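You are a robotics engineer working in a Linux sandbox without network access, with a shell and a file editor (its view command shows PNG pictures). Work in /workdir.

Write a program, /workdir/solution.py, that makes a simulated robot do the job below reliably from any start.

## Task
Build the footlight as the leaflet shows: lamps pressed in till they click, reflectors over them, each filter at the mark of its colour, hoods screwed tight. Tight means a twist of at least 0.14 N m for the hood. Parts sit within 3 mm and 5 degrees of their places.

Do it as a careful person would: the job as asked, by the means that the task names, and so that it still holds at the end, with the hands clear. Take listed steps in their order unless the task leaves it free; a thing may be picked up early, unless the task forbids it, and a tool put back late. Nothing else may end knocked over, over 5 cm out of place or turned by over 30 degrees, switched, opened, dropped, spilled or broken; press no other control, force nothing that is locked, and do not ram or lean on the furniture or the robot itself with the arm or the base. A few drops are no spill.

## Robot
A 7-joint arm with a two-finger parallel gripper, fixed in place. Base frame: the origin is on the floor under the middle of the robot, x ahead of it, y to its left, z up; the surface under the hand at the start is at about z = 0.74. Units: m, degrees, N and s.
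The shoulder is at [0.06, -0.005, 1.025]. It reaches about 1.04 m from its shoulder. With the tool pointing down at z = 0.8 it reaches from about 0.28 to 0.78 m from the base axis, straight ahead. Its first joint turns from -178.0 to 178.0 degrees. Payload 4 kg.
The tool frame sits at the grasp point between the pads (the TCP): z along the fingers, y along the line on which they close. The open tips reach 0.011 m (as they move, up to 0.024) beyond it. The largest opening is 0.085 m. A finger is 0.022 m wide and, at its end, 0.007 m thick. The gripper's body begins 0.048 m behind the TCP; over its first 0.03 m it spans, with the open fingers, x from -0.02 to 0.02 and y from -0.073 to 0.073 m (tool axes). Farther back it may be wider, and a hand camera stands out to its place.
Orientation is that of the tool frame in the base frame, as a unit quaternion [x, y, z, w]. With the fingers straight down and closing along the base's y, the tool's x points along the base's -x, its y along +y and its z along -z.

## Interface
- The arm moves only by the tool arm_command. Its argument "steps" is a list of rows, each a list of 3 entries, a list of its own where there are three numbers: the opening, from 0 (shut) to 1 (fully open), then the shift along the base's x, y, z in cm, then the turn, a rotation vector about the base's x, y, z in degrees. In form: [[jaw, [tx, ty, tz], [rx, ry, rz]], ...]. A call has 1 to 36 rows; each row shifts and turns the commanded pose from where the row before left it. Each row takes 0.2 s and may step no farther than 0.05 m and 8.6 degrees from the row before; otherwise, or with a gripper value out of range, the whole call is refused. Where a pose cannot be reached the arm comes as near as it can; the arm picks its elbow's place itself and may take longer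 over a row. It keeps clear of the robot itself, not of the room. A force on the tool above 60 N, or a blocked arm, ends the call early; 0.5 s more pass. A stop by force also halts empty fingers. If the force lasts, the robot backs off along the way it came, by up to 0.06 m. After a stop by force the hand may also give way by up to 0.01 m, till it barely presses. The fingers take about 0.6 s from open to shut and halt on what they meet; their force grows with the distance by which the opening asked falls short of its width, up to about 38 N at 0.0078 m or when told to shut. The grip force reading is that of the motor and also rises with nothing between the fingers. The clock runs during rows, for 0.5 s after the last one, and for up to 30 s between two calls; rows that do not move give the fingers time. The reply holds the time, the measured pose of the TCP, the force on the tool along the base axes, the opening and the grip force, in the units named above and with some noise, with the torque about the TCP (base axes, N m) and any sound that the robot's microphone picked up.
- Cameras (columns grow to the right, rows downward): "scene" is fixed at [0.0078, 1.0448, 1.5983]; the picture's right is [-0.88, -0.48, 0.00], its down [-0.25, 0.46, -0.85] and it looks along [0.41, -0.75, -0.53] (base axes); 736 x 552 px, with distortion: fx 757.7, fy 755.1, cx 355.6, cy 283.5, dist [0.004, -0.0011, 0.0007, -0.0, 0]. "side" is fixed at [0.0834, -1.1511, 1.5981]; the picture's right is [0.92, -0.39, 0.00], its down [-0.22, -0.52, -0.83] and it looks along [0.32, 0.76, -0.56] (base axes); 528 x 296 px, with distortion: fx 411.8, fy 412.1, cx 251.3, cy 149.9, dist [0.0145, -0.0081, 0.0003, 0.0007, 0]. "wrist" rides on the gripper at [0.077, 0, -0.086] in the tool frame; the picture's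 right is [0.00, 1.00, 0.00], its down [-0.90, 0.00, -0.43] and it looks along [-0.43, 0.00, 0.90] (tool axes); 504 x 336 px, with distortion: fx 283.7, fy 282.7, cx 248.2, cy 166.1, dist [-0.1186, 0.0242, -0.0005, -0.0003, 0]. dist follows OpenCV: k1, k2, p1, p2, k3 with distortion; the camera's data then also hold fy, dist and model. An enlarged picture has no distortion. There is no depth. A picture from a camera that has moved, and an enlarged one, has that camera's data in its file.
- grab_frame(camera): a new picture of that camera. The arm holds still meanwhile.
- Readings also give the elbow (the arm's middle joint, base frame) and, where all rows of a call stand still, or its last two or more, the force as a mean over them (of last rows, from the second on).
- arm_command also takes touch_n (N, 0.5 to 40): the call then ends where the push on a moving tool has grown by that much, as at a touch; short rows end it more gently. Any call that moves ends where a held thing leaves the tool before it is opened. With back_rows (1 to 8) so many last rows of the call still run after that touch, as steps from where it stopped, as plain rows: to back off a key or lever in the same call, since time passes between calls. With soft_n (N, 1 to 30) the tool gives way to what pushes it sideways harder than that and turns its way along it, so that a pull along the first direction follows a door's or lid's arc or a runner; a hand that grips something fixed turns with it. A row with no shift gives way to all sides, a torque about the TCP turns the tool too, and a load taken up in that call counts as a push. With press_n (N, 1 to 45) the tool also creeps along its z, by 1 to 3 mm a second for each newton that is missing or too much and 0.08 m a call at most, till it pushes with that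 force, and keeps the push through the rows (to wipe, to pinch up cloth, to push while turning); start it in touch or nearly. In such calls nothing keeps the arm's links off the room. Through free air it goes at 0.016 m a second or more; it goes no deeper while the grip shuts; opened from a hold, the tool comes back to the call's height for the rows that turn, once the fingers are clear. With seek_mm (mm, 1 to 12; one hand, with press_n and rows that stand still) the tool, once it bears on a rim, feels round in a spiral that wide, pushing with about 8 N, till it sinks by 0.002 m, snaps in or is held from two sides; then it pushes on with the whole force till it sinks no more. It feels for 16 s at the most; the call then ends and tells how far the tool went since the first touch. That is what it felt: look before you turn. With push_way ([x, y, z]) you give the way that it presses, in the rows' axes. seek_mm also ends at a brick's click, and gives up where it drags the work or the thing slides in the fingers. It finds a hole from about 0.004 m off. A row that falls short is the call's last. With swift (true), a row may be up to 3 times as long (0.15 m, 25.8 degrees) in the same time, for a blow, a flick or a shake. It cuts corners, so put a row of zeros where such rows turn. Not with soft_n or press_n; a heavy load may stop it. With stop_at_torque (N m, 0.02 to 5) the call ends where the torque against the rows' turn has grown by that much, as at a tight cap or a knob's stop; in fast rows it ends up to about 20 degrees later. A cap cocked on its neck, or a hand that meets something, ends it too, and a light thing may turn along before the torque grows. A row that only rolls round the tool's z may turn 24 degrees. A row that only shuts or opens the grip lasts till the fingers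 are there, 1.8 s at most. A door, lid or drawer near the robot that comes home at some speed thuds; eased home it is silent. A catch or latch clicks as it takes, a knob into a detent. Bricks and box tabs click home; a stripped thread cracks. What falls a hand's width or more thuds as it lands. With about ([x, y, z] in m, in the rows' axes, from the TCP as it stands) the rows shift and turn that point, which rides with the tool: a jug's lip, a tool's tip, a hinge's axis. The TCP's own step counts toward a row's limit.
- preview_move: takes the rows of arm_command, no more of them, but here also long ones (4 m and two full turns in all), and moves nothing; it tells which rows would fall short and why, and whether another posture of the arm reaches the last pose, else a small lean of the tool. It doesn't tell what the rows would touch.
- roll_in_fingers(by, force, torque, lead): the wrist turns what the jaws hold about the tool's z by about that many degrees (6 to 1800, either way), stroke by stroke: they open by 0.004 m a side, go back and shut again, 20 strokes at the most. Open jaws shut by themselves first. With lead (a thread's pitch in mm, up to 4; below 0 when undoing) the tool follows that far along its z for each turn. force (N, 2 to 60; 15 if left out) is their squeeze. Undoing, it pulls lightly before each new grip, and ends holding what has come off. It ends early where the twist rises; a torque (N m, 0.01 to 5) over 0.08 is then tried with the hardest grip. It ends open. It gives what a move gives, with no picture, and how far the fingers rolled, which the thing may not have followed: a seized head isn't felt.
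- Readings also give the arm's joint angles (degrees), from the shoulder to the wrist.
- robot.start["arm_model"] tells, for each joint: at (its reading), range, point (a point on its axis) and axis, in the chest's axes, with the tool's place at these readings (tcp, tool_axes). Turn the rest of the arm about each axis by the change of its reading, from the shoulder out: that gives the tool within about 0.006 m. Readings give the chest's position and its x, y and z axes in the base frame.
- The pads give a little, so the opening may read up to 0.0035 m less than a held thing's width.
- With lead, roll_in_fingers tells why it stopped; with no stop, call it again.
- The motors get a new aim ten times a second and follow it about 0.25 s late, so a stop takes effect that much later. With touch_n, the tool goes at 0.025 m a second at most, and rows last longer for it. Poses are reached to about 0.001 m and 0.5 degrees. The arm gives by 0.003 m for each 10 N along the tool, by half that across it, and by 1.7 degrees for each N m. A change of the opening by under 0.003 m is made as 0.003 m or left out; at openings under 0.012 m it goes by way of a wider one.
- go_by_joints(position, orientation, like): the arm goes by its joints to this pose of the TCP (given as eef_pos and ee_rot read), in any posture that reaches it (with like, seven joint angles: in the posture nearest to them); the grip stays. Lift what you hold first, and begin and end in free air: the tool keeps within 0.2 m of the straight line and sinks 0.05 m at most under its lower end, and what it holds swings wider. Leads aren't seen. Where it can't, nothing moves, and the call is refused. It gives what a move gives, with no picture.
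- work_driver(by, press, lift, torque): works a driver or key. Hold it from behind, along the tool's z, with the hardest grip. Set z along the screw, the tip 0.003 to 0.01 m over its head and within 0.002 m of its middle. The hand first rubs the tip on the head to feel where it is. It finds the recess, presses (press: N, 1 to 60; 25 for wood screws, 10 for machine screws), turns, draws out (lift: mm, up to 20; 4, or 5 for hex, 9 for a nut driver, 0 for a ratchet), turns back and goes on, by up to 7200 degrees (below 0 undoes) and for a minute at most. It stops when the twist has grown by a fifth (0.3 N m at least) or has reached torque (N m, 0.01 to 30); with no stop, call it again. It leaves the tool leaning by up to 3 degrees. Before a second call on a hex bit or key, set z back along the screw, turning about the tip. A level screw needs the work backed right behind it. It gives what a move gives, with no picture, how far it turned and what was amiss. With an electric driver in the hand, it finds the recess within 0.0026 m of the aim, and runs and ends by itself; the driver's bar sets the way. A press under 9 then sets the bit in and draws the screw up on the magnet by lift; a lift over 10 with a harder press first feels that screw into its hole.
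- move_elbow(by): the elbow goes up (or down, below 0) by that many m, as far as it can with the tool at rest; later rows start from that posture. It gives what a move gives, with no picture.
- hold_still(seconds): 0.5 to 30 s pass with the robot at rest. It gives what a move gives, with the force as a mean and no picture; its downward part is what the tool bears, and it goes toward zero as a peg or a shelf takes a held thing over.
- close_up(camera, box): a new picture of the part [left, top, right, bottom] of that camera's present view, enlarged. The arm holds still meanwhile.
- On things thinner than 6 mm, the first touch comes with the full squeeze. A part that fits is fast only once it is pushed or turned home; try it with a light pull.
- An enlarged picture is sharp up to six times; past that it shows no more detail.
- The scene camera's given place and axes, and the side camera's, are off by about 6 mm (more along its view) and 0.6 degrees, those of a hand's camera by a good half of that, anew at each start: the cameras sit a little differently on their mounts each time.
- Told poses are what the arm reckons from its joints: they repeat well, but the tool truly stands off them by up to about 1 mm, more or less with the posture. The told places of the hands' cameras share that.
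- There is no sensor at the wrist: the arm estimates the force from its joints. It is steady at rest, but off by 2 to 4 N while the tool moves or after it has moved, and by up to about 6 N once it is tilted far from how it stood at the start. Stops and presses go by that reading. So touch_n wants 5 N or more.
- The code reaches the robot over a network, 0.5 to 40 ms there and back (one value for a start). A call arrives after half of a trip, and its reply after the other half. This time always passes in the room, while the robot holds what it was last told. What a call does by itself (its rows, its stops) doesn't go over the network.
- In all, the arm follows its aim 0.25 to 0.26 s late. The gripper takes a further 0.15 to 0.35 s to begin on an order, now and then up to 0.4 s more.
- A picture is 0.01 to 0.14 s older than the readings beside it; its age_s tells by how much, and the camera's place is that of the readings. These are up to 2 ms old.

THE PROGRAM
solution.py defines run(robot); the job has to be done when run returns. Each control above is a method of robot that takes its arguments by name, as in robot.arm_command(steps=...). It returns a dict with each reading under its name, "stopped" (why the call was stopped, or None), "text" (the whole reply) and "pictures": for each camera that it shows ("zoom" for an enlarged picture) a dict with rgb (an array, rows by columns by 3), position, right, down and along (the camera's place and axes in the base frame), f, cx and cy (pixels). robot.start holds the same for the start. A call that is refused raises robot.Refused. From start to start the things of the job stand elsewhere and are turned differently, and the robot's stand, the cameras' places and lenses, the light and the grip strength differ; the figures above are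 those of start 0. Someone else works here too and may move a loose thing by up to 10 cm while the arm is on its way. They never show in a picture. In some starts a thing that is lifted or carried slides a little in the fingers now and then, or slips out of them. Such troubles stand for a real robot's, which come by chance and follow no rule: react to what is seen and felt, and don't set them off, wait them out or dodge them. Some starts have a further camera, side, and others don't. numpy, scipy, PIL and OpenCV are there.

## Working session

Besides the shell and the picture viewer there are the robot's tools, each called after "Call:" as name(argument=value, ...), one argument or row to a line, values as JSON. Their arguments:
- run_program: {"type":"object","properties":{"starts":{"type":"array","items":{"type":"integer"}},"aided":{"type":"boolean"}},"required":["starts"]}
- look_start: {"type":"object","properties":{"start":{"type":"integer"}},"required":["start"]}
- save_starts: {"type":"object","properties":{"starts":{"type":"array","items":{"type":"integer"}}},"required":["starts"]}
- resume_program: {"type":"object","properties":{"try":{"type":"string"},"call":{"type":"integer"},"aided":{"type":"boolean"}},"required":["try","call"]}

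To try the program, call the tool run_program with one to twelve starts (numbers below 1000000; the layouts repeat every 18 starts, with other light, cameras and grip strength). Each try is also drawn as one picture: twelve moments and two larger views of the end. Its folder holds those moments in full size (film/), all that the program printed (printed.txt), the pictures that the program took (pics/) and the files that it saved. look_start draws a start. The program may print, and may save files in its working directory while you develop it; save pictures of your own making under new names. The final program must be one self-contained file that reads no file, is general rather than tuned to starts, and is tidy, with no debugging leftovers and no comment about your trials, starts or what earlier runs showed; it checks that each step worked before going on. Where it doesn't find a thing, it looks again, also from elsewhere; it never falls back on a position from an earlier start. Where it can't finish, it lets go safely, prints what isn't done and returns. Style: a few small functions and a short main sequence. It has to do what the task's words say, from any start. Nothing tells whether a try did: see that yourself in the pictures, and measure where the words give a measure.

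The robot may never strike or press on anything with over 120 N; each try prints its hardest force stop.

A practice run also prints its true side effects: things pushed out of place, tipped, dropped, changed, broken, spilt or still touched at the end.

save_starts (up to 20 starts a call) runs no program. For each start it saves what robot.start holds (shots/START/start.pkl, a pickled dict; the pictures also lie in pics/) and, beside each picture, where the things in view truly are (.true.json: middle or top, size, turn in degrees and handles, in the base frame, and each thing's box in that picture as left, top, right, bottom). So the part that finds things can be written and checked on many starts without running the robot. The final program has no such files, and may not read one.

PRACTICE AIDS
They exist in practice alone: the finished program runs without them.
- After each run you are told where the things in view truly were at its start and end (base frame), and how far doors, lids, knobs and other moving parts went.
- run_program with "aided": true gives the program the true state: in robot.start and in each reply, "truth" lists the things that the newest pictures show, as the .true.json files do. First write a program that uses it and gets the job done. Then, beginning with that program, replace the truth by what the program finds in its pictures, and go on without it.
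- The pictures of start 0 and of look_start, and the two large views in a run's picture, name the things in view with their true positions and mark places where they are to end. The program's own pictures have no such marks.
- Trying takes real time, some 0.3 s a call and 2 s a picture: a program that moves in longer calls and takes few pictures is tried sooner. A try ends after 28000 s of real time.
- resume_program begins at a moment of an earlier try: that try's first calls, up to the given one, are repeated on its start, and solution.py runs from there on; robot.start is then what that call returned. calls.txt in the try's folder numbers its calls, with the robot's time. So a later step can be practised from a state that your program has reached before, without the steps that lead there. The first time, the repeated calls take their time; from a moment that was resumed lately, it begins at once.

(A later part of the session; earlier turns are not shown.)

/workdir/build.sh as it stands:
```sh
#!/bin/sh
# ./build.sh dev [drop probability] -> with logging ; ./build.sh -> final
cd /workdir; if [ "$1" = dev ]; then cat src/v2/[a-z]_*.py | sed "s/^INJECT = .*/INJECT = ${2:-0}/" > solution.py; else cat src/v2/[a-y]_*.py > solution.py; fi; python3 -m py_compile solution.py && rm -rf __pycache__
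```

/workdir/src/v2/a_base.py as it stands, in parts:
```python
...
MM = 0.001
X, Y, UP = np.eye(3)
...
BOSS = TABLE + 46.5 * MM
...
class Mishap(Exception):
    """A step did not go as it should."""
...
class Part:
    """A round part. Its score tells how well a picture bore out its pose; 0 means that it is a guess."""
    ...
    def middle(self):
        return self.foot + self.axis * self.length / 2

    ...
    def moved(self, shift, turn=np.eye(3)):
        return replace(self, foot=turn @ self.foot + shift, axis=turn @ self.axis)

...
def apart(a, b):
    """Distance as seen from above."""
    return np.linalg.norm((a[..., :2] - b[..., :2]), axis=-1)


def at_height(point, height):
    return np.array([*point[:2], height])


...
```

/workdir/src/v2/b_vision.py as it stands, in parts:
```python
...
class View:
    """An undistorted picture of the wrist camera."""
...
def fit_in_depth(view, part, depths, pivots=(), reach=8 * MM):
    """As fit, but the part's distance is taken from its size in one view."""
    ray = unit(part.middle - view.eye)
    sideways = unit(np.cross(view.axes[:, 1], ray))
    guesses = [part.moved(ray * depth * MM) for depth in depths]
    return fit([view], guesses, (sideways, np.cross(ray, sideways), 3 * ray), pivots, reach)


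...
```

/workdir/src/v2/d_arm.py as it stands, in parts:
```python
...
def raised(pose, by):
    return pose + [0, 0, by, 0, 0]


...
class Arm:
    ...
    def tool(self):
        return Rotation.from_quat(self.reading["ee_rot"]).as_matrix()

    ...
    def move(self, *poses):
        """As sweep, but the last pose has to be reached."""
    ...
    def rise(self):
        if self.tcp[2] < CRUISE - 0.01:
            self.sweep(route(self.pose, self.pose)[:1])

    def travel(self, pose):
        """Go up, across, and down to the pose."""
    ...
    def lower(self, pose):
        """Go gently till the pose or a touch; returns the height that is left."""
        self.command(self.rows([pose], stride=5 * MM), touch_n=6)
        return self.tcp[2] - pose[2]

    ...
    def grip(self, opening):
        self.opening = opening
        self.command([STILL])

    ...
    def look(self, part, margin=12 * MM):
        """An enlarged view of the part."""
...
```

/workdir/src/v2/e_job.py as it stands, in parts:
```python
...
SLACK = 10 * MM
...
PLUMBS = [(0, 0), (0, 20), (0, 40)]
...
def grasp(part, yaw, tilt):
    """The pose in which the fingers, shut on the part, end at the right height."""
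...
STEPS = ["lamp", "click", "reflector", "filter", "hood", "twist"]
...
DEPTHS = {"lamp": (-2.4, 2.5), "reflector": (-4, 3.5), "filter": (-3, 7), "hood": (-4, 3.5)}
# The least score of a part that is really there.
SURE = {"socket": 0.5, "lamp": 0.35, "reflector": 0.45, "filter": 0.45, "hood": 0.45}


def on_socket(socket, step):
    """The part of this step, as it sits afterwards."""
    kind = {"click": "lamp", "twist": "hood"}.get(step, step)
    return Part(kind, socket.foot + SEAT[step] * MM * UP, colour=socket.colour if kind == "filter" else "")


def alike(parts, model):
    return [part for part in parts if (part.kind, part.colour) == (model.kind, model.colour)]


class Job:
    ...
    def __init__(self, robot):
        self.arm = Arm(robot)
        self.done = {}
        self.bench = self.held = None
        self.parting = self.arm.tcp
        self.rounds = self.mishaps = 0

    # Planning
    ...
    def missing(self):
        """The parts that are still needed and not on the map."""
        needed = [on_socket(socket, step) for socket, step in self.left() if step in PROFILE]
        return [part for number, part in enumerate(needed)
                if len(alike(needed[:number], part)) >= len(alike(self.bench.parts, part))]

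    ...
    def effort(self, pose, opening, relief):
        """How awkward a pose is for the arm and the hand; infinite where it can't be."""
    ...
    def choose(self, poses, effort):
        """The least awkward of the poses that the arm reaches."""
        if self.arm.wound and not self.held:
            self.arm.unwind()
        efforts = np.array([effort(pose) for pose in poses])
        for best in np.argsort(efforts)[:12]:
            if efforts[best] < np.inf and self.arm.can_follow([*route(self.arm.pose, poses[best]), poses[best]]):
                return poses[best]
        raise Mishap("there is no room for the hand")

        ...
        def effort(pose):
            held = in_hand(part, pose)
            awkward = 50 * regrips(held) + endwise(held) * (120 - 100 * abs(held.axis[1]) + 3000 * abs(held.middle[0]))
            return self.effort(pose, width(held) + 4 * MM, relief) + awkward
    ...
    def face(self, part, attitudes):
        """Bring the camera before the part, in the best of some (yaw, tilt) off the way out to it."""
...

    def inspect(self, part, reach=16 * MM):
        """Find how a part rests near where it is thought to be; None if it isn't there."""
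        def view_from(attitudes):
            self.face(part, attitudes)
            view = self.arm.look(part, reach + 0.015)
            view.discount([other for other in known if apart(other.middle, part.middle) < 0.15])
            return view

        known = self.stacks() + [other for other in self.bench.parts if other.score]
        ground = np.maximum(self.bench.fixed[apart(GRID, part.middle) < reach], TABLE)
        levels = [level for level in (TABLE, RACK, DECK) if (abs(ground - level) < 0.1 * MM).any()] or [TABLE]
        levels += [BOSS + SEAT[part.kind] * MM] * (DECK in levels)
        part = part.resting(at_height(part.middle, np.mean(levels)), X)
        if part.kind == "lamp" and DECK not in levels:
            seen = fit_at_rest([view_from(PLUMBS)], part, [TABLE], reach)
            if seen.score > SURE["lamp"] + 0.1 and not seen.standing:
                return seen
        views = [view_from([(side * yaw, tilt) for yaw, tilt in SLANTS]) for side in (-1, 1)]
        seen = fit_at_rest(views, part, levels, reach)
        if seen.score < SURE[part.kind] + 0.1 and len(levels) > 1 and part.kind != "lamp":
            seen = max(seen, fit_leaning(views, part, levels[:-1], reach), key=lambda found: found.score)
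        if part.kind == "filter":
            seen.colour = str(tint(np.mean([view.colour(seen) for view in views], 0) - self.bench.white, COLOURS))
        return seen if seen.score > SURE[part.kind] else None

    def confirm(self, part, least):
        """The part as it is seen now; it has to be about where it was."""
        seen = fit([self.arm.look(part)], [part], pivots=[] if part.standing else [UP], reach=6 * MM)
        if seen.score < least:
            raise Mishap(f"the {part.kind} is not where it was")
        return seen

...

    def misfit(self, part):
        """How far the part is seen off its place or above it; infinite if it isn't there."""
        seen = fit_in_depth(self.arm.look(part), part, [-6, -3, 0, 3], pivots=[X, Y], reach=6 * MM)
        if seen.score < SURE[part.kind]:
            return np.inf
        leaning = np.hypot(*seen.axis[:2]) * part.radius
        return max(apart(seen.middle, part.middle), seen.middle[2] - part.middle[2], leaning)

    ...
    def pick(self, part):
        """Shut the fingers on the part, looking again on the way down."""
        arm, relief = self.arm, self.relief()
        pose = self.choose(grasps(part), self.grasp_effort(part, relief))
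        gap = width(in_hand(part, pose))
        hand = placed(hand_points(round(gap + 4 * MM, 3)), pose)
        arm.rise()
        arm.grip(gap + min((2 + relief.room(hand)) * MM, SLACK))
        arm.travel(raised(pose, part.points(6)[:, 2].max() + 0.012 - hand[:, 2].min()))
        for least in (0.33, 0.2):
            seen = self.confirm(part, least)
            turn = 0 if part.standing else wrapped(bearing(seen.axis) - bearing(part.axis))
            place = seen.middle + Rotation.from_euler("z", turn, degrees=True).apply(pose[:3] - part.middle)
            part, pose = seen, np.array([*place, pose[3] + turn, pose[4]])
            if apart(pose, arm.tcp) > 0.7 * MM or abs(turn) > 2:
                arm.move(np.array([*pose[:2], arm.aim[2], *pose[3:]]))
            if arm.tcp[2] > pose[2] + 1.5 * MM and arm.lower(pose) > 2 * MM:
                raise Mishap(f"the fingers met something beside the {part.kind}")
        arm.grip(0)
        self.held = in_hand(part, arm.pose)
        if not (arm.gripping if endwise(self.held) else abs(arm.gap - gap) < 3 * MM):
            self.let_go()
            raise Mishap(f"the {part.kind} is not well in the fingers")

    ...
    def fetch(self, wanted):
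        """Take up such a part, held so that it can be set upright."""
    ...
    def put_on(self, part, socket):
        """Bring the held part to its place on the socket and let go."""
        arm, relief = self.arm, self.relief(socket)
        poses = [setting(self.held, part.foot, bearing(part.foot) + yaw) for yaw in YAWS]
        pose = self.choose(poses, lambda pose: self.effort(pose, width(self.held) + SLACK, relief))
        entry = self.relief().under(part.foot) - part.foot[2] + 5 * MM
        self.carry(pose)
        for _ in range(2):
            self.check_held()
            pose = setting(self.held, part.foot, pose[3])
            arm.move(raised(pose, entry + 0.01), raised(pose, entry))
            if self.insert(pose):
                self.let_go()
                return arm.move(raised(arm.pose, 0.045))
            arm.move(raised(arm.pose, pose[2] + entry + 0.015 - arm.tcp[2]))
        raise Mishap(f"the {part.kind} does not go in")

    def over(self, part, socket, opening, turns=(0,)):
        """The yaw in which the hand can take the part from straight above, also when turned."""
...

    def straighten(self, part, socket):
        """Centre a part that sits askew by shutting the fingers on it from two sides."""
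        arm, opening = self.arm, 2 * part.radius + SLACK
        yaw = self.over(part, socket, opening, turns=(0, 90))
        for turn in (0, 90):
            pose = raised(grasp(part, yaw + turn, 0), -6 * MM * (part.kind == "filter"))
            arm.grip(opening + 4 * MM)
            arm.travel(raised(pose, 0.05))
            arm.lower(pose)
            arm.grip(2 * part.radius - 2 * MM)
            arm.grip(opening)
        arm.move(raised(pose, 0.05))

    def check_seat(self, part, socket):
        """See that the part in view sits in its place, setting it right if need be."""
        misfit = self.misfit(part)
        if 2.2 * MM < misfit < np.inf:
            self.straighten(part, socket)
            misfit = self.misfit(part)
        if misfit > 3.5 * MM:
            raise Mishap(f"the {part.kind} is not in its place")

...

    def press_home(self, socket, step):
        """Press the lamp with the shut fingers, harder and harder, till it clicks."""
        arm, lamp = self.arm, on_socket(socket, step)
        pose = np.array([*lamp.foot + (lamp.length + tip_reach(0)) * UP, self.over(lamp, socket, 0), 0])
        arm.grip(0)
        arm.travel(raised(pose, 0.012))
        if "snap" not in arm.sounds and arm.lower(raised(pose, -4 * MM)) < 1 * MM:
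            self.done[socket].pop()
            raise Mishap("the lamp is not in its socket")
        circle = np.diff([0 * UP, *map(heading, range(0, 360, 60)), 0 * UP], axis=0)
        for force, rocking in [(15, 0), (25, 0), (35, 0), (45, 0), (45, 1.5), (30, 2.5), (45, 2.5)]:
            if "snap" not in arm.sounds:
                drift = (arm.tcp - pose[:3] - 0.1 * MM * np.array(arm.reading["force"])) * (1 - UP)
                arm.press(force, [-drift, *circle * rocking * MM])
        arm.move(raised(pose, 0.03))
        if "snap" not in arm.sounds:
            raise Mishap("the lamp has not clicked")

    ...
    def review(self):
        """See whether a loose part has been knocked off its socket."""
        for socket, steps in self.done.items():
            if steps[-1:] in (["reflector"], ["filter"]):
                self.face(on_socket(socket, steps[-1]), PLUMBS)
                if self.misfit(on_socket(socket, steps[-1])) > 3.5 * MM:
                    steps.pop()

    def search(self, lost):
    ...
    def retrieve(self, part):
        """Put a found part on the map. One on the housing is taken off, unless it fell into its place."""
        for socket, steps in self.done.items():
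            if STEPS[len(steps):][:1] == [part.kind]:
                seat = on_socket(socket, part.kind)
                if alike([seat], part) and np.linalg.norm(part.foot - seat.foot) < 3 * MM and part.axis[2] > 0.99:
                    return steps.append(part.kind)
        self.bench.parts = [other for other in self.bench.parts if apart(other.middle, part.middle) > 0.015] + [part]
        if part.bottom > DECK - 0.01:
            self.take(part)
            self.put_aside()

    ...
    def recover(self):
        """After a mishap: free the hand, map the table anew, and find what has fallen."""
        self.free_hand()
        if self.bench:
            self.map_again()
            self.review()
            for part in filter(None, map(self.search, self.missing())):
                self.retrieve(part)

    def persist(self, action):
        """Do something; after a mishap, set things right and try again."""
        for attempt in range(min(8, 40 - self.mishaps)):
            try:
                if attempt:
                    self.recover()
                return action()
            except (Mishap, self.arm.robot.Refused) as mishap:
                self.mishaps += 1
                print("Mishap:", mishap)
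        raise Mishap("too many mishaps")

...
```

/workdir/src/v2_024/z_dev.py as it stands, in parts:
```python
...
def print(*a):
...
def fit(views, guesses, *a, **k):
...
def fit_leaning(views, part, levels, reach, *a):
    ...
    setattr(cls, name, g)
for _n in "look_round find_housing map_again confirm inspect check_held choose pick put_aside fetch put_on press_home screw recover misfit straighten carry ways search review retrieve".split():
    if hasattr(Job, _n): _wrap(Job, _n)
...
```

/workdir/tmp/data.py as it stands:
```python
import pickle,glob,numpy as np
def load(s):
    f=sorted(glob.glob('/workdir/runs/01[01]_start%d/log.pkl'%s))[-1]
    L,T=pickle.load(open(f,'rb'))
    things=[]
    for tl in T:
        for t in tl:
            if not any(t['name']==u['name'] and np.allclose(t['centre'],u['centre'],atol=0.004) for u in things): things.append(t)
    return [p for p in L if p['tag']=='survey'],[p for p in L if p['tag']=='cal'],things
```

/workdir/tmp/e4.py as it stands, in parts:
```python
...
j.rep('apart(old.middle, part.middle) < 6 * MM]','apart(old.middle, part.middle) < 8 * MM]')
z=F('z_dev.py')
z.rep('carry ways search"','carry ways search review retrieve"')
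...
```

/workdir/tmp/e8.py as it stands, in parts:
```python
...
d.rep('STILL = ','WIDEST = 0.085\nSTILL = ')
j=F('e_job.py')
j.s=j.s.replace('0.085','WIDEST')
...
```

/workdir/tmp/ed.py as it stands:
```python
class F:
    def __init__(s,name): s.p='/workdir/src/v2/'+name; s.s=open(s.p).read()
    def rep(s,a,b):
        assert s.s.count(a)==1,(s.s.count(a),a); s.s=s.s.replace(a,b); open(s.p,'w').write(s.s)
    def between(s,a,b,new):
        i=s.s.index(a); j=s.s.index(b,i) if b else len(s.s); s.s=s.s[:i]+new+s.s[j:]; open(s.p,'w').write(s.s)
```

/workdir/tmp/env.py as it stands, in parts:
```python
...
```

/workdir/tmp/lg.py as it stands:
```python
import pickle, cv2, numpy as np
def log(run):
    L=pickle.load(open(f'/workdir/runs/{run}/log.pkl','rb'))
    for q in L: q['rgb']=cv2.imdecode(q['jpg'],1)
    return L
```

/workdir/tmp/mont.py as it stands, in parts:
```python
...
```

```bash
cd /workdir/tmp && cp -r ../src/v2 ../src/v2_028 && python3 - <<'E'
from ed import F
f=F('e_job.py')
f.rep('''        self.rounds = self.mishaps = 0
''','''        self.rounds = self.mishaps = self.retries = 0
        self.chance = np.random.default_rng(0)
''')
f.rep('''        """The least awkward of the poses that the arm reaches."""''','''        """The least awkward of the poses that the arm reaches; on a retry, others get their chance."""''')
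f.rep('''        efforts = np.array([effort(pose) for pose in poses])
''','''        efforts = np.array([effort(pose) for pose in poses]) + 10 * self.retries * self.chance.random(len(poses))
''')
f.rep('''            seen = max(seen, fit_leaning(views, part, levels[:-1], reach), key=lambda found: found.score)
''','''            leaning = fit_leaning(views, part, levels[:-1], reach)
            seen = leaning if leaning.score > SURE[part.kind] + 0.1 else seen
''')
f.between('    def confirm(self','    def misfit(self','''    def confirm(self, part):
        """The part as it is seen now. A lamp in the hand's shadow shows too faintly to be measured."""
        seen = fit([self.arm.look(part)], [part], pivots=[] if part.standing else [UP], reach=6 * MM)
        if seen.score < (0.17 if part.kind == "lamp" else 0.38):
            raise Mishap(f"the {part.kind} is not where it was")
        return seen if seen.score > 0.4 else part

    def check_held(self):
        """Measure how far the held part has slid and swung in the fingers."""
        arm = self.arm
        part, across = self.held.moved(arm.tcp, arm.tool), arm.tool[:, 1]
        slid = [part.moved(-slide * MM * UP) for slide in range(0, 25, 4)]
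        if part.kind == "lamp":
            seen = fit([arm.look(part)], slid[:3], (UP, 0.3 * across), reach=2 * MM)
        else:
            seen = fit([arm.look(part, 20 * MM)], slid, (UP, 0.3 * across), [across], reach=2 * MM)
        if seen.score > SURE[part.kind]:
            self.held = seen.moved(-arm.tcp).moved(0, arm.tool.T)
        elif part.kind != "lamp":
            raise Mishap(f"the {part.kind} sits askew in the fingers")

''')
f.rep('''        for least in (0.33, 0.2):
            seen = self.confirm(part, least)
''','''        for _ in range(2):
            seen = self.confirm(part)
''')
f.between('    def check_seat(self','    def press_home','''    def settle(self, part, socket):
        """Look at the part on the socket from above and centre it if need be; tells its misfit after that."""
        self.face(part, PLUMBS)
        misfit = self.misfit(part)
        if 2.2 * MM < misfit < np.inf:
            self.straighten(part, socket)
            self.face(part, PLUMBS)
            return self.misfit(part)
        return misfit

    def add(self, socket, step):
        part = on_socket(socket, step)
        self.fetch(part)
        self.put_on(part, socket)
        if self.misfit(part) > 2.2 * MM and self.settle(part, socket) > 3.2 * MM:
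            raise Mishap(f"the {part.kind} is not in its place")

''')
f.rep('''            if steps[-1:] in (["reflector"], ["filter"]):
                self.face(on_socket(socket, steps[-1]), PLUMBS)
                if self.misfit(on_socket(socket, steps[-1])) > 3.5 * MM:
                    steps.pop()
''','''            if steps[-1:] in (["reflector"], ["filter"]) and self.settle(on_socket(socket, steps[-1]), socket) > 0.01:
                steps.pop()
''')
f.rep('''            if STEPS[len(steps):][:1] == [part.kind]:
                seat = on_socket(socket, part.kind)
                if alike([seat], part) and np.linalg.norm(part.foot - seat.foot) < 3 * MM and part.axis[2] > 0.99:
                    return steps.append(part.kind)
''','''            seat = on_socket(socket, part.kind)
            due = STEPS[len(steps):][:1] == [part.kind] and alike([seat], part)
            if due and np.linalg.norm(part.foot - seat.foot) < 8 * MM and self.settle(seat, socket) < 3.2 * MM:
                return steps.append(part.kind)
''')
f.rep('''            self.review()
            for part in filter(None, map(self.search, self.missing())):
                self.retrieve(part)
''','''            for part in filter(None, map(self.search, self.missing())):
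                self.retrieve(part)
            self.review()
''')
f.rep('''        for attempt in range(min(8, 40 - self.mishaps)):
            try:
                if attempt:
''','''        for self.retries in range(min(8, 40 - self.mishaps)):
            try:
                if self.retries:
''')
f=F('z_dev.py'); f.rep('straighten carry','straighten settle carry')
E
cd ../runs; grep -A4 "== straighten" 02[0-8]_*/trace.txt | grep -v "  #" | cut -c1-200 | head -20
for f in 02[0-8]_*/trace.txt; do grep -v "^  #" $f | grep -B1 -A3 "== straighten" | grep "misfit" | sed "s|^|$f|" | cut -c1-160; done | head -30
echo; grep -h "misfit" 02[3468]_*/trace.txt | awk '{print $3,$4}' | sort -k1,1 -k2,2n | awk '{n[$1]++; if(n[$1]<=8) s[$1]=s[$1]" "$2} END{for(k in s) print k,n[k],s[k]}'
```

```text
020_start38/trace.txt:== straighten reflector  [429.  -56.4 806.4] socket red [429.  -56.4 791.5]
020_start38/trace.txt-    chose psi -90 tilt 0 stretch 0.38 0s
--
022_start46/trace.txt:== straighten lamp  [ 394.7 -239.1  805.2] socket blue [ 394.7 -239.1  791.5]
022_start46/trace.txt-    chose psi -90 tilt 0 stretch 0.42 0s
--
022_start46/trace.txt:== straighten hood  [ 566.3 -250.2  815.6] socket red [ 566.3 -250.2  791.5]
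022_start46/trace.txt-    chose psi -30 tilt 0 stretch 0.57 0s
--
023_start57/trace.txt:== straighten lamp  [ 518.2 -249.1  805.2] socket yellow [ 518.2 -249.1  791.5]
023_start57/trace.txt-    chose psi -90 tilt 0 stretch 0.53 0s
--
023_start57/trace.txt:== straighten filter green [508.1 -77.4 831.1] socket green [508.1 -77.4 791.5]
023_start57/trace.txt-    chose psi -90 tilt 0 stretch 0.48 0s
--
024_start61/trace.txt:== straighten lamp  [ 512.6 -121.4  805.2] socket blue [ 512.6 -121.4  791.5]
024_start61/trace.txt-    chose psi -90 tilt 0 stretch 0.48 0s
020_start38/trace.txt    fit[121] misfit reflector 0.98 [430.8 -55.5 806.5] d [1.9 1.  0.1] ax [-10  -7  99] 0s
020_start38/trace.txt    fit[122] misfit reflector 0.95 [429.4 -56.5 806.8] d [ 0.4 -0.   0.4] ax [-1  0 99] 0s
022_start46/trace.txt    fit[29] misfit lamp 0.55 [ 397.8 -241.4  806.3] d [ 3.  -2.2  1.1] ax [-7  1 99] 0s
022_start46/trace.txt    fit[30] misfit lamp 0.62 [ 394.7 -239.5  804. ] d [-0.  -0.3 -1.2] ax [-8  4 99] 0s
022_start46/trace.txt    fit[148] misfit hood 0.88 [ 568.5 -251.   815.9] d [ 2.2 -0.8  0.3] ax [-5  0 99] 0s
022_start46/trace.txt    fit[149] misfit hood 0.82 [ 566.6 -250.   815.1] d [ 0.3  0.2 -0.5] ax [ 0  0 99] 0s
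023_start57/trace.txt    fit[28] misfit lamp 0.47 [ 521.9 -246.1  806.9] d [3.8 3.  1.7] ax [-3 -3 99] 0s
023_start57/trace.txt    fit[29] misfit lamp 0.65 [ 518.1 -249.4  804.2] d [-0.  -0.3 -1. ] ax [-8  2 99] 0s
023_start57/trace.txt    fit[94] misfit filter 0.77 [510.  -77.7 833.5] d [ 2.  -0.3  2.4] ax [-6  3 99] 0s
023_start57/trace.txt    fit[95] misfit filter 0.78 [510.  -78.2 833.6] d [ 1.9 -0.8  2.5] ax [-1 -1 99] 0s
024_start61/trace.txt    fit[29] misfit lamp 0.56 [ 514.3 -124.3  806.8] d [ 1.7 -2.8  1.6] ax [-4  6 99] 0s
024_start61/trace.txt    fit[30] misfit lamp 0.58 [ 513.1 -121.7  804.9] d [ 0.4 -0.3 -0.3] ax [-8  0 99] 0s

reflector 114  0.62 0.86 0.86 0.87 0.87 0.88 0.88 0.89
lamp 86  0.47 0.47 0.47 0.47 0.48 0.48 0.48 0.48
hood 152  0.67 0.74 0.76 0.76 0.77 0.78 0.78 0.78
filter 88  0.44 0.73 0.75 0.76 0.77 0.77 0.77 0.77
```

```bash
cd /workdir/tmp && cat > s39.py <<'E'
from env import *
from lg import log
def mis(v,part):
    seen=fit_in_depth(v,part,[-6,-3,0,3],pivots=[X,Y],reach=6*MM)
    return '%s %.2f mis %.1f'%(part.kind,seen.score,1000*max(apart(seen.middle,part.middle),seen.middle[2]-part.middle[2],np.hypot(*seen.axis[:2])*part.radius))
for d in sorted(glob.glob('/workdir/runs/02[2348]_*/log.pkl')):
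    r=d.split('/')[-2]; n=0
    for q in log(r):
        if 'review' in q['where'] and q['fits']:
            n+=1
            if n>4 and q['id']!=196: continue
            g=Part(*q['guess']); v=View(q,q['mount']); s=Part('socket',at_height(g.foot,BOSS))
            print(r,q['id'],mis(v,g),'|',*[mis(v,on_socket(s,k))+' |' for k in ('reflector','filter') if k!=g.kind])
E
python3 s39.py | head -40
```

```text
023_start50 69 reflector 0.97 mis 0.7 | filter 0.40 mis 3.7 |
023_start57 73 reflector 0.97 mis 1.0 | filter 0.45 mis 4.5 |
023_start57 74 reflector 0.97 mis 0.7 | filter 0.46 mis 4.7 |
028_start44 118 reflector 0.97 mis 0.6 | filter 0.38 mis 9.0 |
028_start44 119 reflector 0.97 mis 1.1 | filter 0.40 mis 2.3 |
028_start44 120 reflector 0.96 mis 0.7 | filter 0.41 mis 8.7 |
028_start44 138 reflector 0.98 mis 0.7 | filter 0.37 mis 15.4 |
028_start44 196 reflector 0.62 mis 4.9 | filter 0.89 mis 5.8 |
028_start52 102 reflector 0.96 mis 0.8 | filter 0.42 mis 8.1 |
028_start52 123 reflector 0.96 mis 0.7 | filter 0.45 mis 7.9 |
028_start52 124 reflector 0.97 mis 0.5 | filter 0.44 mis 8.8 |
028_start52 149 reflector 0.96 mis 0.7 | filter 0.44 mis 8.2 |
```

```bash
cd /workdir/tmp && python3 - <<'E'
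from ed import F
f=F('e_job.py')
f.between('    def straighten(self','    def add(self','''    def settle(self, part, socket):
        """The part's misfit as seen from above. One that sits askew is first centred by a pinch from two sides."""
        arm, opening = self.arm, 2 * part.radius + SLACK + 4 * MM
        yaw = self.over(part, socket, opening - 4 * MM, turns=(0, 90))
        poses = [raised(grasp(part, yaw + turn, 0), -6 * MM * (part.kind == "filter")) for turn in (0, 90)]
        arm.rise()
        arm.grip(opening)
        arm.travel(raised(poses[0], 0.05))
        misfit = self.misfit(part)
        if misfit < 2.2 * MM or misfit == np.inf:
            return misfit
        for pose in poses:
            arm.travel(raised(pose, 0.05))
            arm.lower(pose)
            arm.grip(2 * part.radius - 2 * MM)
            arm.grip(opening)
        arm.move(raised(arm.pose, 0.05))
        return self.misfit(part)

''')
f.rep('self.settle(part, socket) > 3.2 * MM','self.settle(part, socket) > 3.5 * MM')
f.rep('self.settle(seat, socket) < 3.2 * MM','self.settle(seat, socket) < 3.5 * MM')
f.rep('''        if seen.score < SURE[part.kind]:
            return np.inf''','''        if seen.score < (SURE["lamp"] if part.kind == "lamp" else 0.57):
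            return np.inf''')
E
cat > s40.py <<'E'
from env import *
from lg import log
have,model=sys.argv[1:3]; out=[]
for d in sorted(glob.glob('/workdir/runs/02[346]_*/log.pkl')):
    r=d.split('/')[-2]
    for q in log(r):
        if q['where'].endswith('misfit') and 'review' not in q['where'] and q['guess'][0]==have and q['tool'][2,2]<-.95:
            g=Part(*q['guess']); v=View(q,q['mount']); part=on_socket(Part('socket',at_height(g.foot,BOSS)),model)
            seen=fit_in_depth(v,part,[-6,-3,0,3],pivots=[X,Y],reach=6*MM)
            out.append((round(seen.score,2),round(1000*max(apart(seen.middle,part.middle),seen.middle[2]-part.middle[2],np.hypot(*seen.axis[:2])*part.radius),1)))
print(have,model,len(out),[(a,float(b)) for a,b in sorted(out)[::-1][:10]])
E
(python3 s40.py reflector filter > a.txt 2>&1 & python3 s40.py lamp reflector > b.txt 2>&1; wait); cat a.txt b.txt
```

```text
reflector filter 60 [(0.45, 6.0), (0.44, 7.5), (0.44, 5.9), (0.43, 8.7), (0.43, 8.0), (0.43, 6.5), (0.43, 6.5), (0.42, 9.0), (0.42, 7.5), (0.42, 6.3)]
lamp reflector 11 [(0.42, 4.9), (0.34, 5.7), (0.34, 4.3), (0.32, 7.0), (0.3, 5.6), (0.22, 1.4), (0.21, 1.4), (0.21, 1.4), (0.21, 0.4), (0.2, 3.7)]
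```

```bash
cd /workdir/tmp && python3 - <<'E'
from ed import F
f=F('e_job.py')
f.rep('''(SURE["lamp"] if part.kind == "lamp" else 0.57):''','''SURE_SEATED[part.kind]:''')
f.rep('''# The least score of a part that is really there.
SURE = {"socket": 0.5, "lamp": 0.35, "reflector": 0.45, "filter": 0.45, "hood": 0.45}
''','''# The least score of a part that is really there. On a socket it has to be told from the like rings under it.
SURE = {"socket": 0.5, "lamp": 0.35, "reflector": 0.45, "filter": 0.45, "hood": 0.45}
SURE_SEATED = {"lamp": 0.35, "reflector": 0.57, "filter": 0.57, "hood": 0.57}
''')
f=F('z_dev.py'); f.rep('straighten settle carry','settle carry')
E
cd ..; ./build.sh dev 0.2; python3 -m pyflakes solution.py | head -5; awk 'length>120' src/v2/[a-y]*.py
```

```text
python3.13: No module named pyflakes
```

Call:
run_program(
  starts=[44,60,45,53,59,63],
)

```text
start 44: the program ran to its end; ended at 1249 s after 689 calls; force stops 0; side effects: none; picture: runs/029_start44/film.png
truly, at the start (base frame, m): footlight housing middle [0.504, -0.21, 0.768], turned 71.0 degrees; reflector middle [0.59, 0.121, 0.76], turned 47.0 degrees; red filter middle [0.659, -0.157, 0.75], turned -3.0 degrees; reflector middle [0.625, 0.029, 0.76], turned 25.0 degrees; green filter middle [0.726, -0.315, 0.75], turned -85.0 degrees; reflector middle [0.646, 0.206, 0.76], turned 84.0 degrees; blue filter middle [0.689, -0.057, 0.75], turned 91.0 degrees; reflector middle [0.72, 0.115, 0.76], turned 114.0 degrees; yellow filter middle [0.661, -0.275, 0.75], turned -97.0 degrees; lamp middle [0.471, 0.262, 0.748], turned -23.0 degrees; hood middle [0.364, -0.493, 0.77], turned -78.0 degrees; lamp middle [0.515, 0.13, 0.763], turned -93.0 degrees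; hood middle [0.478, -0.495, 0.77], turned -124.0 degrees; lamp middle [0.304, 0.028, 0.748], turned 51.0 degrees; hood middle [0.613, -0.468, 0.77], turned -58.0 degrees; lamp middle [0.349, 0.03, 0.748], turned -64.0 degrees
truly, at the end (base frame, m): footlight housing middle [0.505, -0.21, 0.768], turned 71.0 degrees; reflector middle [0.547, -0.088, 0.807], turned 27.0 degrees; red filter middle [0.464, -0.332, 0.831], turned -26.0 degrees; reflector middle [0.519, -0.169, 0.807], turned 2.0 degrees; green filter middle [0.492, -0.251, 0.831], turned 106.0 degrees; reflector middle [0.491, -0.251, 0.807], turned 42.0 degrees; blue filter middle [0.518, -0.168, 0.831], turned 107.0 degrees; reflector middle [0.464, -0.332, 0.807], turned 69.0 degrees; yellow filter middle [0.547, -0.088, 0.831], turned -84.0 degrees; lamp middle [0.491, -0.251, 0.804], turned -86.0 degrees; hood middle [0.546, -0.088, 0.81], turned 129.0 degrees; lamp middle [0.463, -0.332, 0.804], turned -143.0 degrees; hood middle [0.519, -0.169, 0.81], turned -140.0 degrees; lamp middle [0.546, -0.088, 0.804], turned -65.0 degrees; hood middle [0.491, -0.251, 0.81], turned -92.0 degrees; lamp middle [0.519, -0.169, 0.804], turned -78.0 degrees
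#311 Mishap: INJECTED drop of filter in row 11/13 at [ 506 -256  872]
#425 Mishap: INJECTED drop of hood in row 24/28 at [ 478 -109  906]
#610 Mishap: INJECTED drop of hood in row 2/16 at [ 647 -545  807]
real 1479 s, cpu 78 s

start 60: the program ran to its end; ended at 1451 s after 862 calls; force stops 0; side effects: none; picture: runs/029_start60/film.png
truly, at the start (base frame, m): footlight housing middle [0.558, -0.202, 0.768], turned -96.0 degrees; reflector middle [0.707, 0.214, 0.76], turned -95.0 degrees; red filter middle [0.681, -0.179, 0.75], turned -91.0 degrees; reflector middle [0.648, 0.074, 0.76], turned -122.0 degrees; green filter middle [0.75, -0.351, 0.75], turned -146.0 degrees; reflector middle [0.79, 0.09, 0.76], turned 14.0 degrees; blue filter middle [0.73, -0.11, 0.75], turned 31.0 degrees; reflector middle [0.708, -0.003, 0.76], turned -21.0 degrees; yellow filter middle [0.716, -0.274, 0.75], turned -67.0 degrees; lamp middle [0.614, 0.226, 0.748], turned -29.0 degrees; hood middle [0.417, -0.387, 0.77], turned 138.0 degrees; lamp middle [0.465, 0.161, 0.748], turned -119.0 degrees; hood middle [0.569, -0.469, 0.77], turned -170.0 degrees; lamp middle [0.447, 0.006, 0.748], turned 119.0 degrees; hood middle [0.693, -0.483, 0.77], turned 67.0 degrees; lamp middle [0.516, 0.039, 0.748], turned 121.0 degrees
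truly, at the end (base frame, m): footlight housing middle [0.557, -0.202, 0.768], turned -96.0 degrees; reflector middle [0.562, -0.159, 0.807], turned -128.0 degrees; red filter middle [0.571, -0.073, 0.831], turned -92.0 degrees; reflector middle [0.544, -0.33, 0.807], turned 172.0 degrees; green filter middle [0.563, -0.159, 0.831], turned 149.0 degrees; reflector middle [0.571, -0.073, 0.807], turned 0.0 degrees; blue filter middle [0.553, -0.244, 0.831], turned 16.0 degrees; reflector middle [0.552, -0.245, 0.807], turned -40.0 degrees; yellow filter middle [0.544, -0.33, 0.831], turned -77.0 degrees; hood middle [0.544, -0.33, 0.81], turned 150.0 degrees; hood middle [0.553, -0.245, 0.81], turned -168.0 degrees; hood middle [0.562, -0.159, 0.81], turned -164.0 degrees; hood middle [0.571, -0.073, 0.81], turned 36.0 degrees; lamp rack middle [0.573, 0.127, 0.748], turned -90.0 degrees; footlight leaflet middle [0.907, -0.176, 0.873], turned -90.0 degrees
#70 Mishap: INJECTED drop of lamp in row 11/18 at [ 450 -239  802]
#265 Mishap: stopped in row 7: the held thing left the tool; the commanded pose is now the measured one
#434 Mishap: stopped in row 9: the held thing left the tool; the commanded pose is now the measured one
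#509 Mishap: INJECTED drop of filter in row 8/10 at [ 580 -168  873]
#688 Mishap: INJECTED drop of hood in row 17/19 at [ 578 -169  910]
#754 Mishap: INJECTED drop of hood in row 14/17 at [ 441 -233  849]
real 1607 s, cpu 115 s

start 45: the program ran to its end; ended at 1121 s after 599 calls; force stops 0; side effects: none; picture: runs/029_start45/film.png
truly, at the start (base frame, m): footlight housing middle [0.543, -0.213, 0.768], turned -92.0 degrees; reflector middle [0.664, 0.287, 0.76], turned 118.0 degrees; red filter middle [0.694, -0.115, 0.75], turned -87.0 degrees; reflector middle [0.654, 0.101, 0.76], turned -149.0 degrees; green filter middle [0.659, -0.306, 0.75], turned -111.0 degrees; reflector middle [0.758, 0.191, 0.76], turned -17.0 degrees; blue filter middle [0.658, -0.019, 0.75], turned 108.0 degrees; reflector middle [0.794, 0.098, 0.76], turned 35.0 degrees; yellow filter middle [0.696, -0.195, 0.75], turned -139.0 degrees; lamp middle [0.649, 0.046, 0.748], turned 177.0 degrees; hood middle [0.391, -0.391, 0.77], turned -99.0 degrees; lamp middle [0.469, 0.043, 0.748], turned -44.0 degrees; hood middle [0.403, -0.502, 0.77], turned 150.0 degrees; lamp middle [0.58, 0.06, 0.748], turned 148.0 degrees; hood middle [0.697, -0.458, 0.77], turned -76.0 degrees; lamp middle [0.444, -0.034, 0.748], turned 6.0 degrees
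truly, at the end (base frame, m): footlight housing middle [0.543, -0.213, 0.768], turned -92.0 degrees; reflector middle [0.542, -0.257, 0.807], turned 69.0 degrees; red filter middle [0.547, -0.083, 0.831], turned -87.0 degrees; reflector middle [0.54, -0.342, 0.807], turned 170.0 degrees; green filter middle [0.544, -0.17, 0.831], turned -103.0 degrees; reflector middle [0.544, -0.17, 0.807], turned -58.0 degrees; blue filter middle [0.542, -0.257, 0.831], turned 89.0 degrees; reflector middle [0.547, -0.084, 0.807], turned 44.0 degrees; yellow filter middle [0.541, -0.341, 0.831], turned -141.0 degrees; lamp middle [0.547, -0.084, 0.804], turned -69.0 degrees; hood middle [0.54, -0.342, 0.81], turned 26.0 degrees; lamp middle [0.542, -0.256, 0.804], turned -56.0 degrees; hood middle [0.542, -0.256, 0.81], turned 162.0 degrees; lamp middle [0.545, -0.17, 0.804], turned -76.0 degrees; hood middle [0.547, -0.084, 0.81], turned -95.0 degrees; lamp middle [0.54, -0.342, 0.804], turned -114.0 degrees
#398 Mishap: INJECTED drop of hood in row 8/10 at [ 517 -344  908]
real 1326 s, cpu 68 s

start 53: the program ran to its end; ended at 1464 s after 863 calls; force stops 0; side effects: none; picture: runs/029_start53/film.png
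truly, at the start (base frame, m): footlight housing middle [0.552, -0.191, 0.768], turned -89.0 degrees; reflector middle [0.597, 0.119, 0.76], turned -160.0 degrees; red filter middle [0.682, -0.131, 0.75], turned -84.0 degrees; reflector middle [0.617, 0.044, 0.76], turned -178.0 degrees; green filter middle [0.667, -0.375, 0.75], turned -85.0 degrees; reflector middle [0.736, 0.153, 0.76], turned 68.0 degrees; blue filter middle [0.714, -0.061, 0.75], turned -110.0 degrees; reflector middle [0.756, 0.068, 0.76], turned -71.0 degrees; yellow filter middle [0.669, -0.304, 0.75], turned -103.0 degrees; lamp middle [0.368, 0.064, 0.748], turned -105.0 degrees; hood middle [0.447, -0.452, 0.77], turned 8.0 degrees; lamp middle [0.482, 0.146, 0.748], turned 59.0 degrees; hood middle [0.503, -0.622, 0.77], turned -50.0 degrees; lamp middle [0.383, 0.129, 0.748], turned 20.0 degrees; hood middle [0.608, -0.514, 0.77], turned -91.0 degrees; lamp middle [0.44, -0.067, 0.748], turned -177.0 degrees
truly, at the end (base frame, m): footlight housing middle [0.552, -0.191, 0.768], turned -89.0 degrees; reflector middle [0.555, -0.321, 0.807], turned -171.0 degrees; red filter middle [0.55, -0.063, 0.831], turned -50.0 degrees; reflector middle [0.554, -0.234, 0.807], turned 140.0 degrees; green filter middle [0.551, -0.149, 0.831], turned -71.0 degrees; reflector middle [0.551, -0.149, 0.807], turned 41.0 degrees; blue filter middle [0.553, -0.234, 0.831], turned -128.0 degrees; reflector middle [0.549, -0.063, 0.807], turned -82.0 degrees; yellow filter middle [0.555, -0.321, 0.831], turned -125.0 degrees; hood middle [0.555, -0.32, 0.81], turned 25.0 degrees; hood middle [0.551, -0.148, 0.81], turned -91.0 degrees; hood middle [0.553, -0.234, 0.81], turned -39.0 degrees; hood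 middle [0.55, -0.062, 0.81], turned -50.0 degrees; lamp rack middle [0.523, 0.127, 0.748], turned -90.0 degrees; footlight leaflet middle [0.855, -0.23, 0.873], turned -90.0 degrees
#107 Mishap: the lamp is not where it was
#264 Mishap: INJECTED drop of lamp in row 10/11 at [430 179 784]
#517 Mishap: INJECTED drop of hood in row 14/19 at [ 624 -265  879]
#614 Mishap: INJECTED drop of hood in row 6/27 at [ 463 -482  810]
#706 Mishap: INJECTED drop of hood in row 20/28 at [ 655 -130  846]
#790 Mishap: INJECTED drop of hood in row 13/16 at [571 -16 914]
real 1623 s, cpu 117 s

start 59: the program ran to its end; ended at 3380 s after 1592 calls; force stops 0; side effects: none; picture: runs/029_start59/film.png
truly, at the start (base frame, m): footlight housing middle [0.42, -0.206, 0.768], turned -12.0 degrees; reflector middle [0.606, 0.166, 0.76], turned 30.0 degrees; red filter middle [0.698, -0.162, 0.75], turned -111.0 degrees; reflector middle [0.577, -0.037, 0.76], turned 112.0 degrees; green filter middle [0.701, -0.344, 0.75], turned -87.0 degrees; reflector middle [0.76, 0.218, 0.76], turned -145.0 degrees; blue filter middle [0.688, -0.084, 0.75], turned 151.0 degrees; reflector middle [0.669, 0.08, 0.76], turned 149.0 degrees; yellow filter middle [0.667, -0.269, 0.75], turned 116.0 degrees; lamp middle [0.567, 0.259, 0.748], turned 143.0 degrees; hood middle [0.496, -0.494, 0.77], turned -137.0 degrees; lamp middle [0.396, 0.16, 0.748], turned -142.0 degrees; hood middle [0.425, -0.597, 0.77], turned 72.0 degrees; lamp middle [0.609, 0.095, 0.748], turned 104.0 degrees; hood middle [0.547, -0.376, 0.77], turned -18.0 degrees; lamp middle [0.492, 0.005, 0.748], turned 162.0 degrees
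truly, at the end (base frame, m): footlight housing middle [0.42, -0.206, 0.768], turned -12.0 degrees; reflector middle [0.546, -0.233, 0.807], turned -23.0 degrees; red filter middle [0.293, -0.18, 0.831], turned -137.0 degrees; reflector middle [0.293, -0.18, 0.807], turned 86.0 degrees; green filter middle [0.378, -0.197, 0.831], turned -13.0 degrees; reflector middle [0.378, -0.198, 0.807], turned -70.0 degrees; blue filter middle [0.462, -0.215, 0.831], turned -117.0 degrees; reflector middle [0.462, -0.215, 0.807], turned 117.0 degrees; yellow filter middle [0.546, -0.233, 0.831], turned 114.0 degrees; lamp middle [0.293, -0.18, 0.804], turned -32.0 degrees; hood middle [0.462, -0.215, 0.81], turned 67.0 degrees; lamp middle [0.546, -0.232, 0.804], turned 61.0 degrees; hood middle [0.377, -0.197, 0.81], turned 176.0 degrees; lamp middle [0.377, -0.197, 0.804], turned -19.0 degrees; hood middle [0.546, -0.232, 0.81], turned -5.0 degrees; lamp middle [0.462, -0.215, 0.804], turned 13.0 degrees
#262 Mishap: INJECTED drop of reflector in row 8/10 at [ 546 -208  872]
#390 Mishap: INJECTED drop of reflector in row 21/26 at [ 423 -148  840]
#507 Mishap: no reflector is to be seen
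#610 Mishap: no reflector is to be seen
#703 Mishap: no reflector is to be seen
#798 Mishap: no reflector is to be seen
#894 Mishap: no reflector is to be seen
#1014 Mishap: no reflector is to be seen
#1082 Mishap: INJECTED drop of reflector in row 8/18 at [418 -61 805]
#1187 Mishap: INJECTED drop of filter in row 10/15 at [ 512 -149  850]
#1300 Mishap: INJECTED drop of filter in row 19/22 at [ 329 -149  871]
#1420 Mishap: INJECTED drop of hood in row 11/15 at [ 470 -284  908]
real 4343 s, cpu 1915 s

start 63: the program ran to its end; ended at 1485 s after 851 calls; force stops 0; side effects: none; picture: runs/029_start63/film.png
truly, at the start (base frame, m): footlight housing middle [0.543, -0.213, 0.768], turned -92.0 degrees; reflector middle [0.664, 0.287, 0.76], turned 118.0 degrees; red filter middle [0.694, -0.114, 0.75], turned -87.0 degrees; reflector middle [0.654, 0.101, 0.76], turned -149.0 degrees; green filter middle [0.659, -0.306, 0.75], turned -111.0 degrees; reflector middle [0.758, 0.191, 0.76], turned -16.0 degrees; blue filter middle [0.658, -0.019, 0.75], turned 108.0 degrees; reflector middle [0.794, 0.098, 0.76], turned 35.0 degrees; yellow filter middle [0.696, -0.195, 0.75], turned -139.0 degrees; lamp middle [0.649, 0.046, 0.748], turned 177.0 degrees; hood middle [0.391, -0.39, 0.77], turned -99.0 degrees; lamp middle [0.469, 0.043, 0.748], turned -44.0 degrees; hood middle [0.403, -0.501, 0.77], turned 150.0 degrees; lamp middle [0.58, 0.06, 0.748], turned 148.0 degrees; hood middle [0.697, -0.458, 0.77], turned -76.0 degrees; lamp middle [0.444, -0.034, 0.748], turned 6.0 degrees
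truly, at the end (base frame, m): footlight housing middle [0.544, -0.213, 0.768], turned -91.0 degrees; reflector middle [0.543, -0.256, 0.807], turned 70.0 degrees; red filter middle [0.547, -0.083, 0.831], turned -87.0 degrees; reflector middle [0.54, -0.341, 0.807], turned 70.0 degrees; green filter middle [0.545, -0.17, 0.831], turned -103.0 degrees; reflector middle [0.545, -0.17, 0.807], turned -48.0 degrees; blue filter middle [0.543, -0.256, 0.831], turned 84.0 degrees; reflector middle [0.547, -0.083, 0.807], turned -11.0 degrees; yellow filter middle [0.54, -0.341, 0.831], turned -156.0 degrees; lamp middle [0.547, -0.084, 0.804], turned -68.0 degrees; hood middle [0.54, -0.342, 0.81], turned -86.0 degrees; lamp middle [0.54, -0.342, 0.804], turned 50.0 degrees; hood middle [0.543, -0.256, 0.81], turned 18.0 degrees; lamp middle [0.545, -0.17, 0.804], turned -78.0 degrees; hood middle [0.547, -0.084, 0.81], turned -94.0 degrees; lamp middle [0.543, -0.256, 0.804], turned 116.0 degrees
#95 Mishap: INJECTED drop of lamp in row 32/36 at [ 485 -342  837]
#208 Mishap: the lamp is not where it was
#254 Mishap: INJECTED drop of lamp in row 1/7 at [ 428 -348  844]
#411 Mishap: INJECTED drop of reflector in row 18/23 at [ 629 -308  830]
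#683 Mishap: INJECTED drop of hood in row 11/15 at [ 478 -286  905]
real 1614 s, cpu 121 s
```

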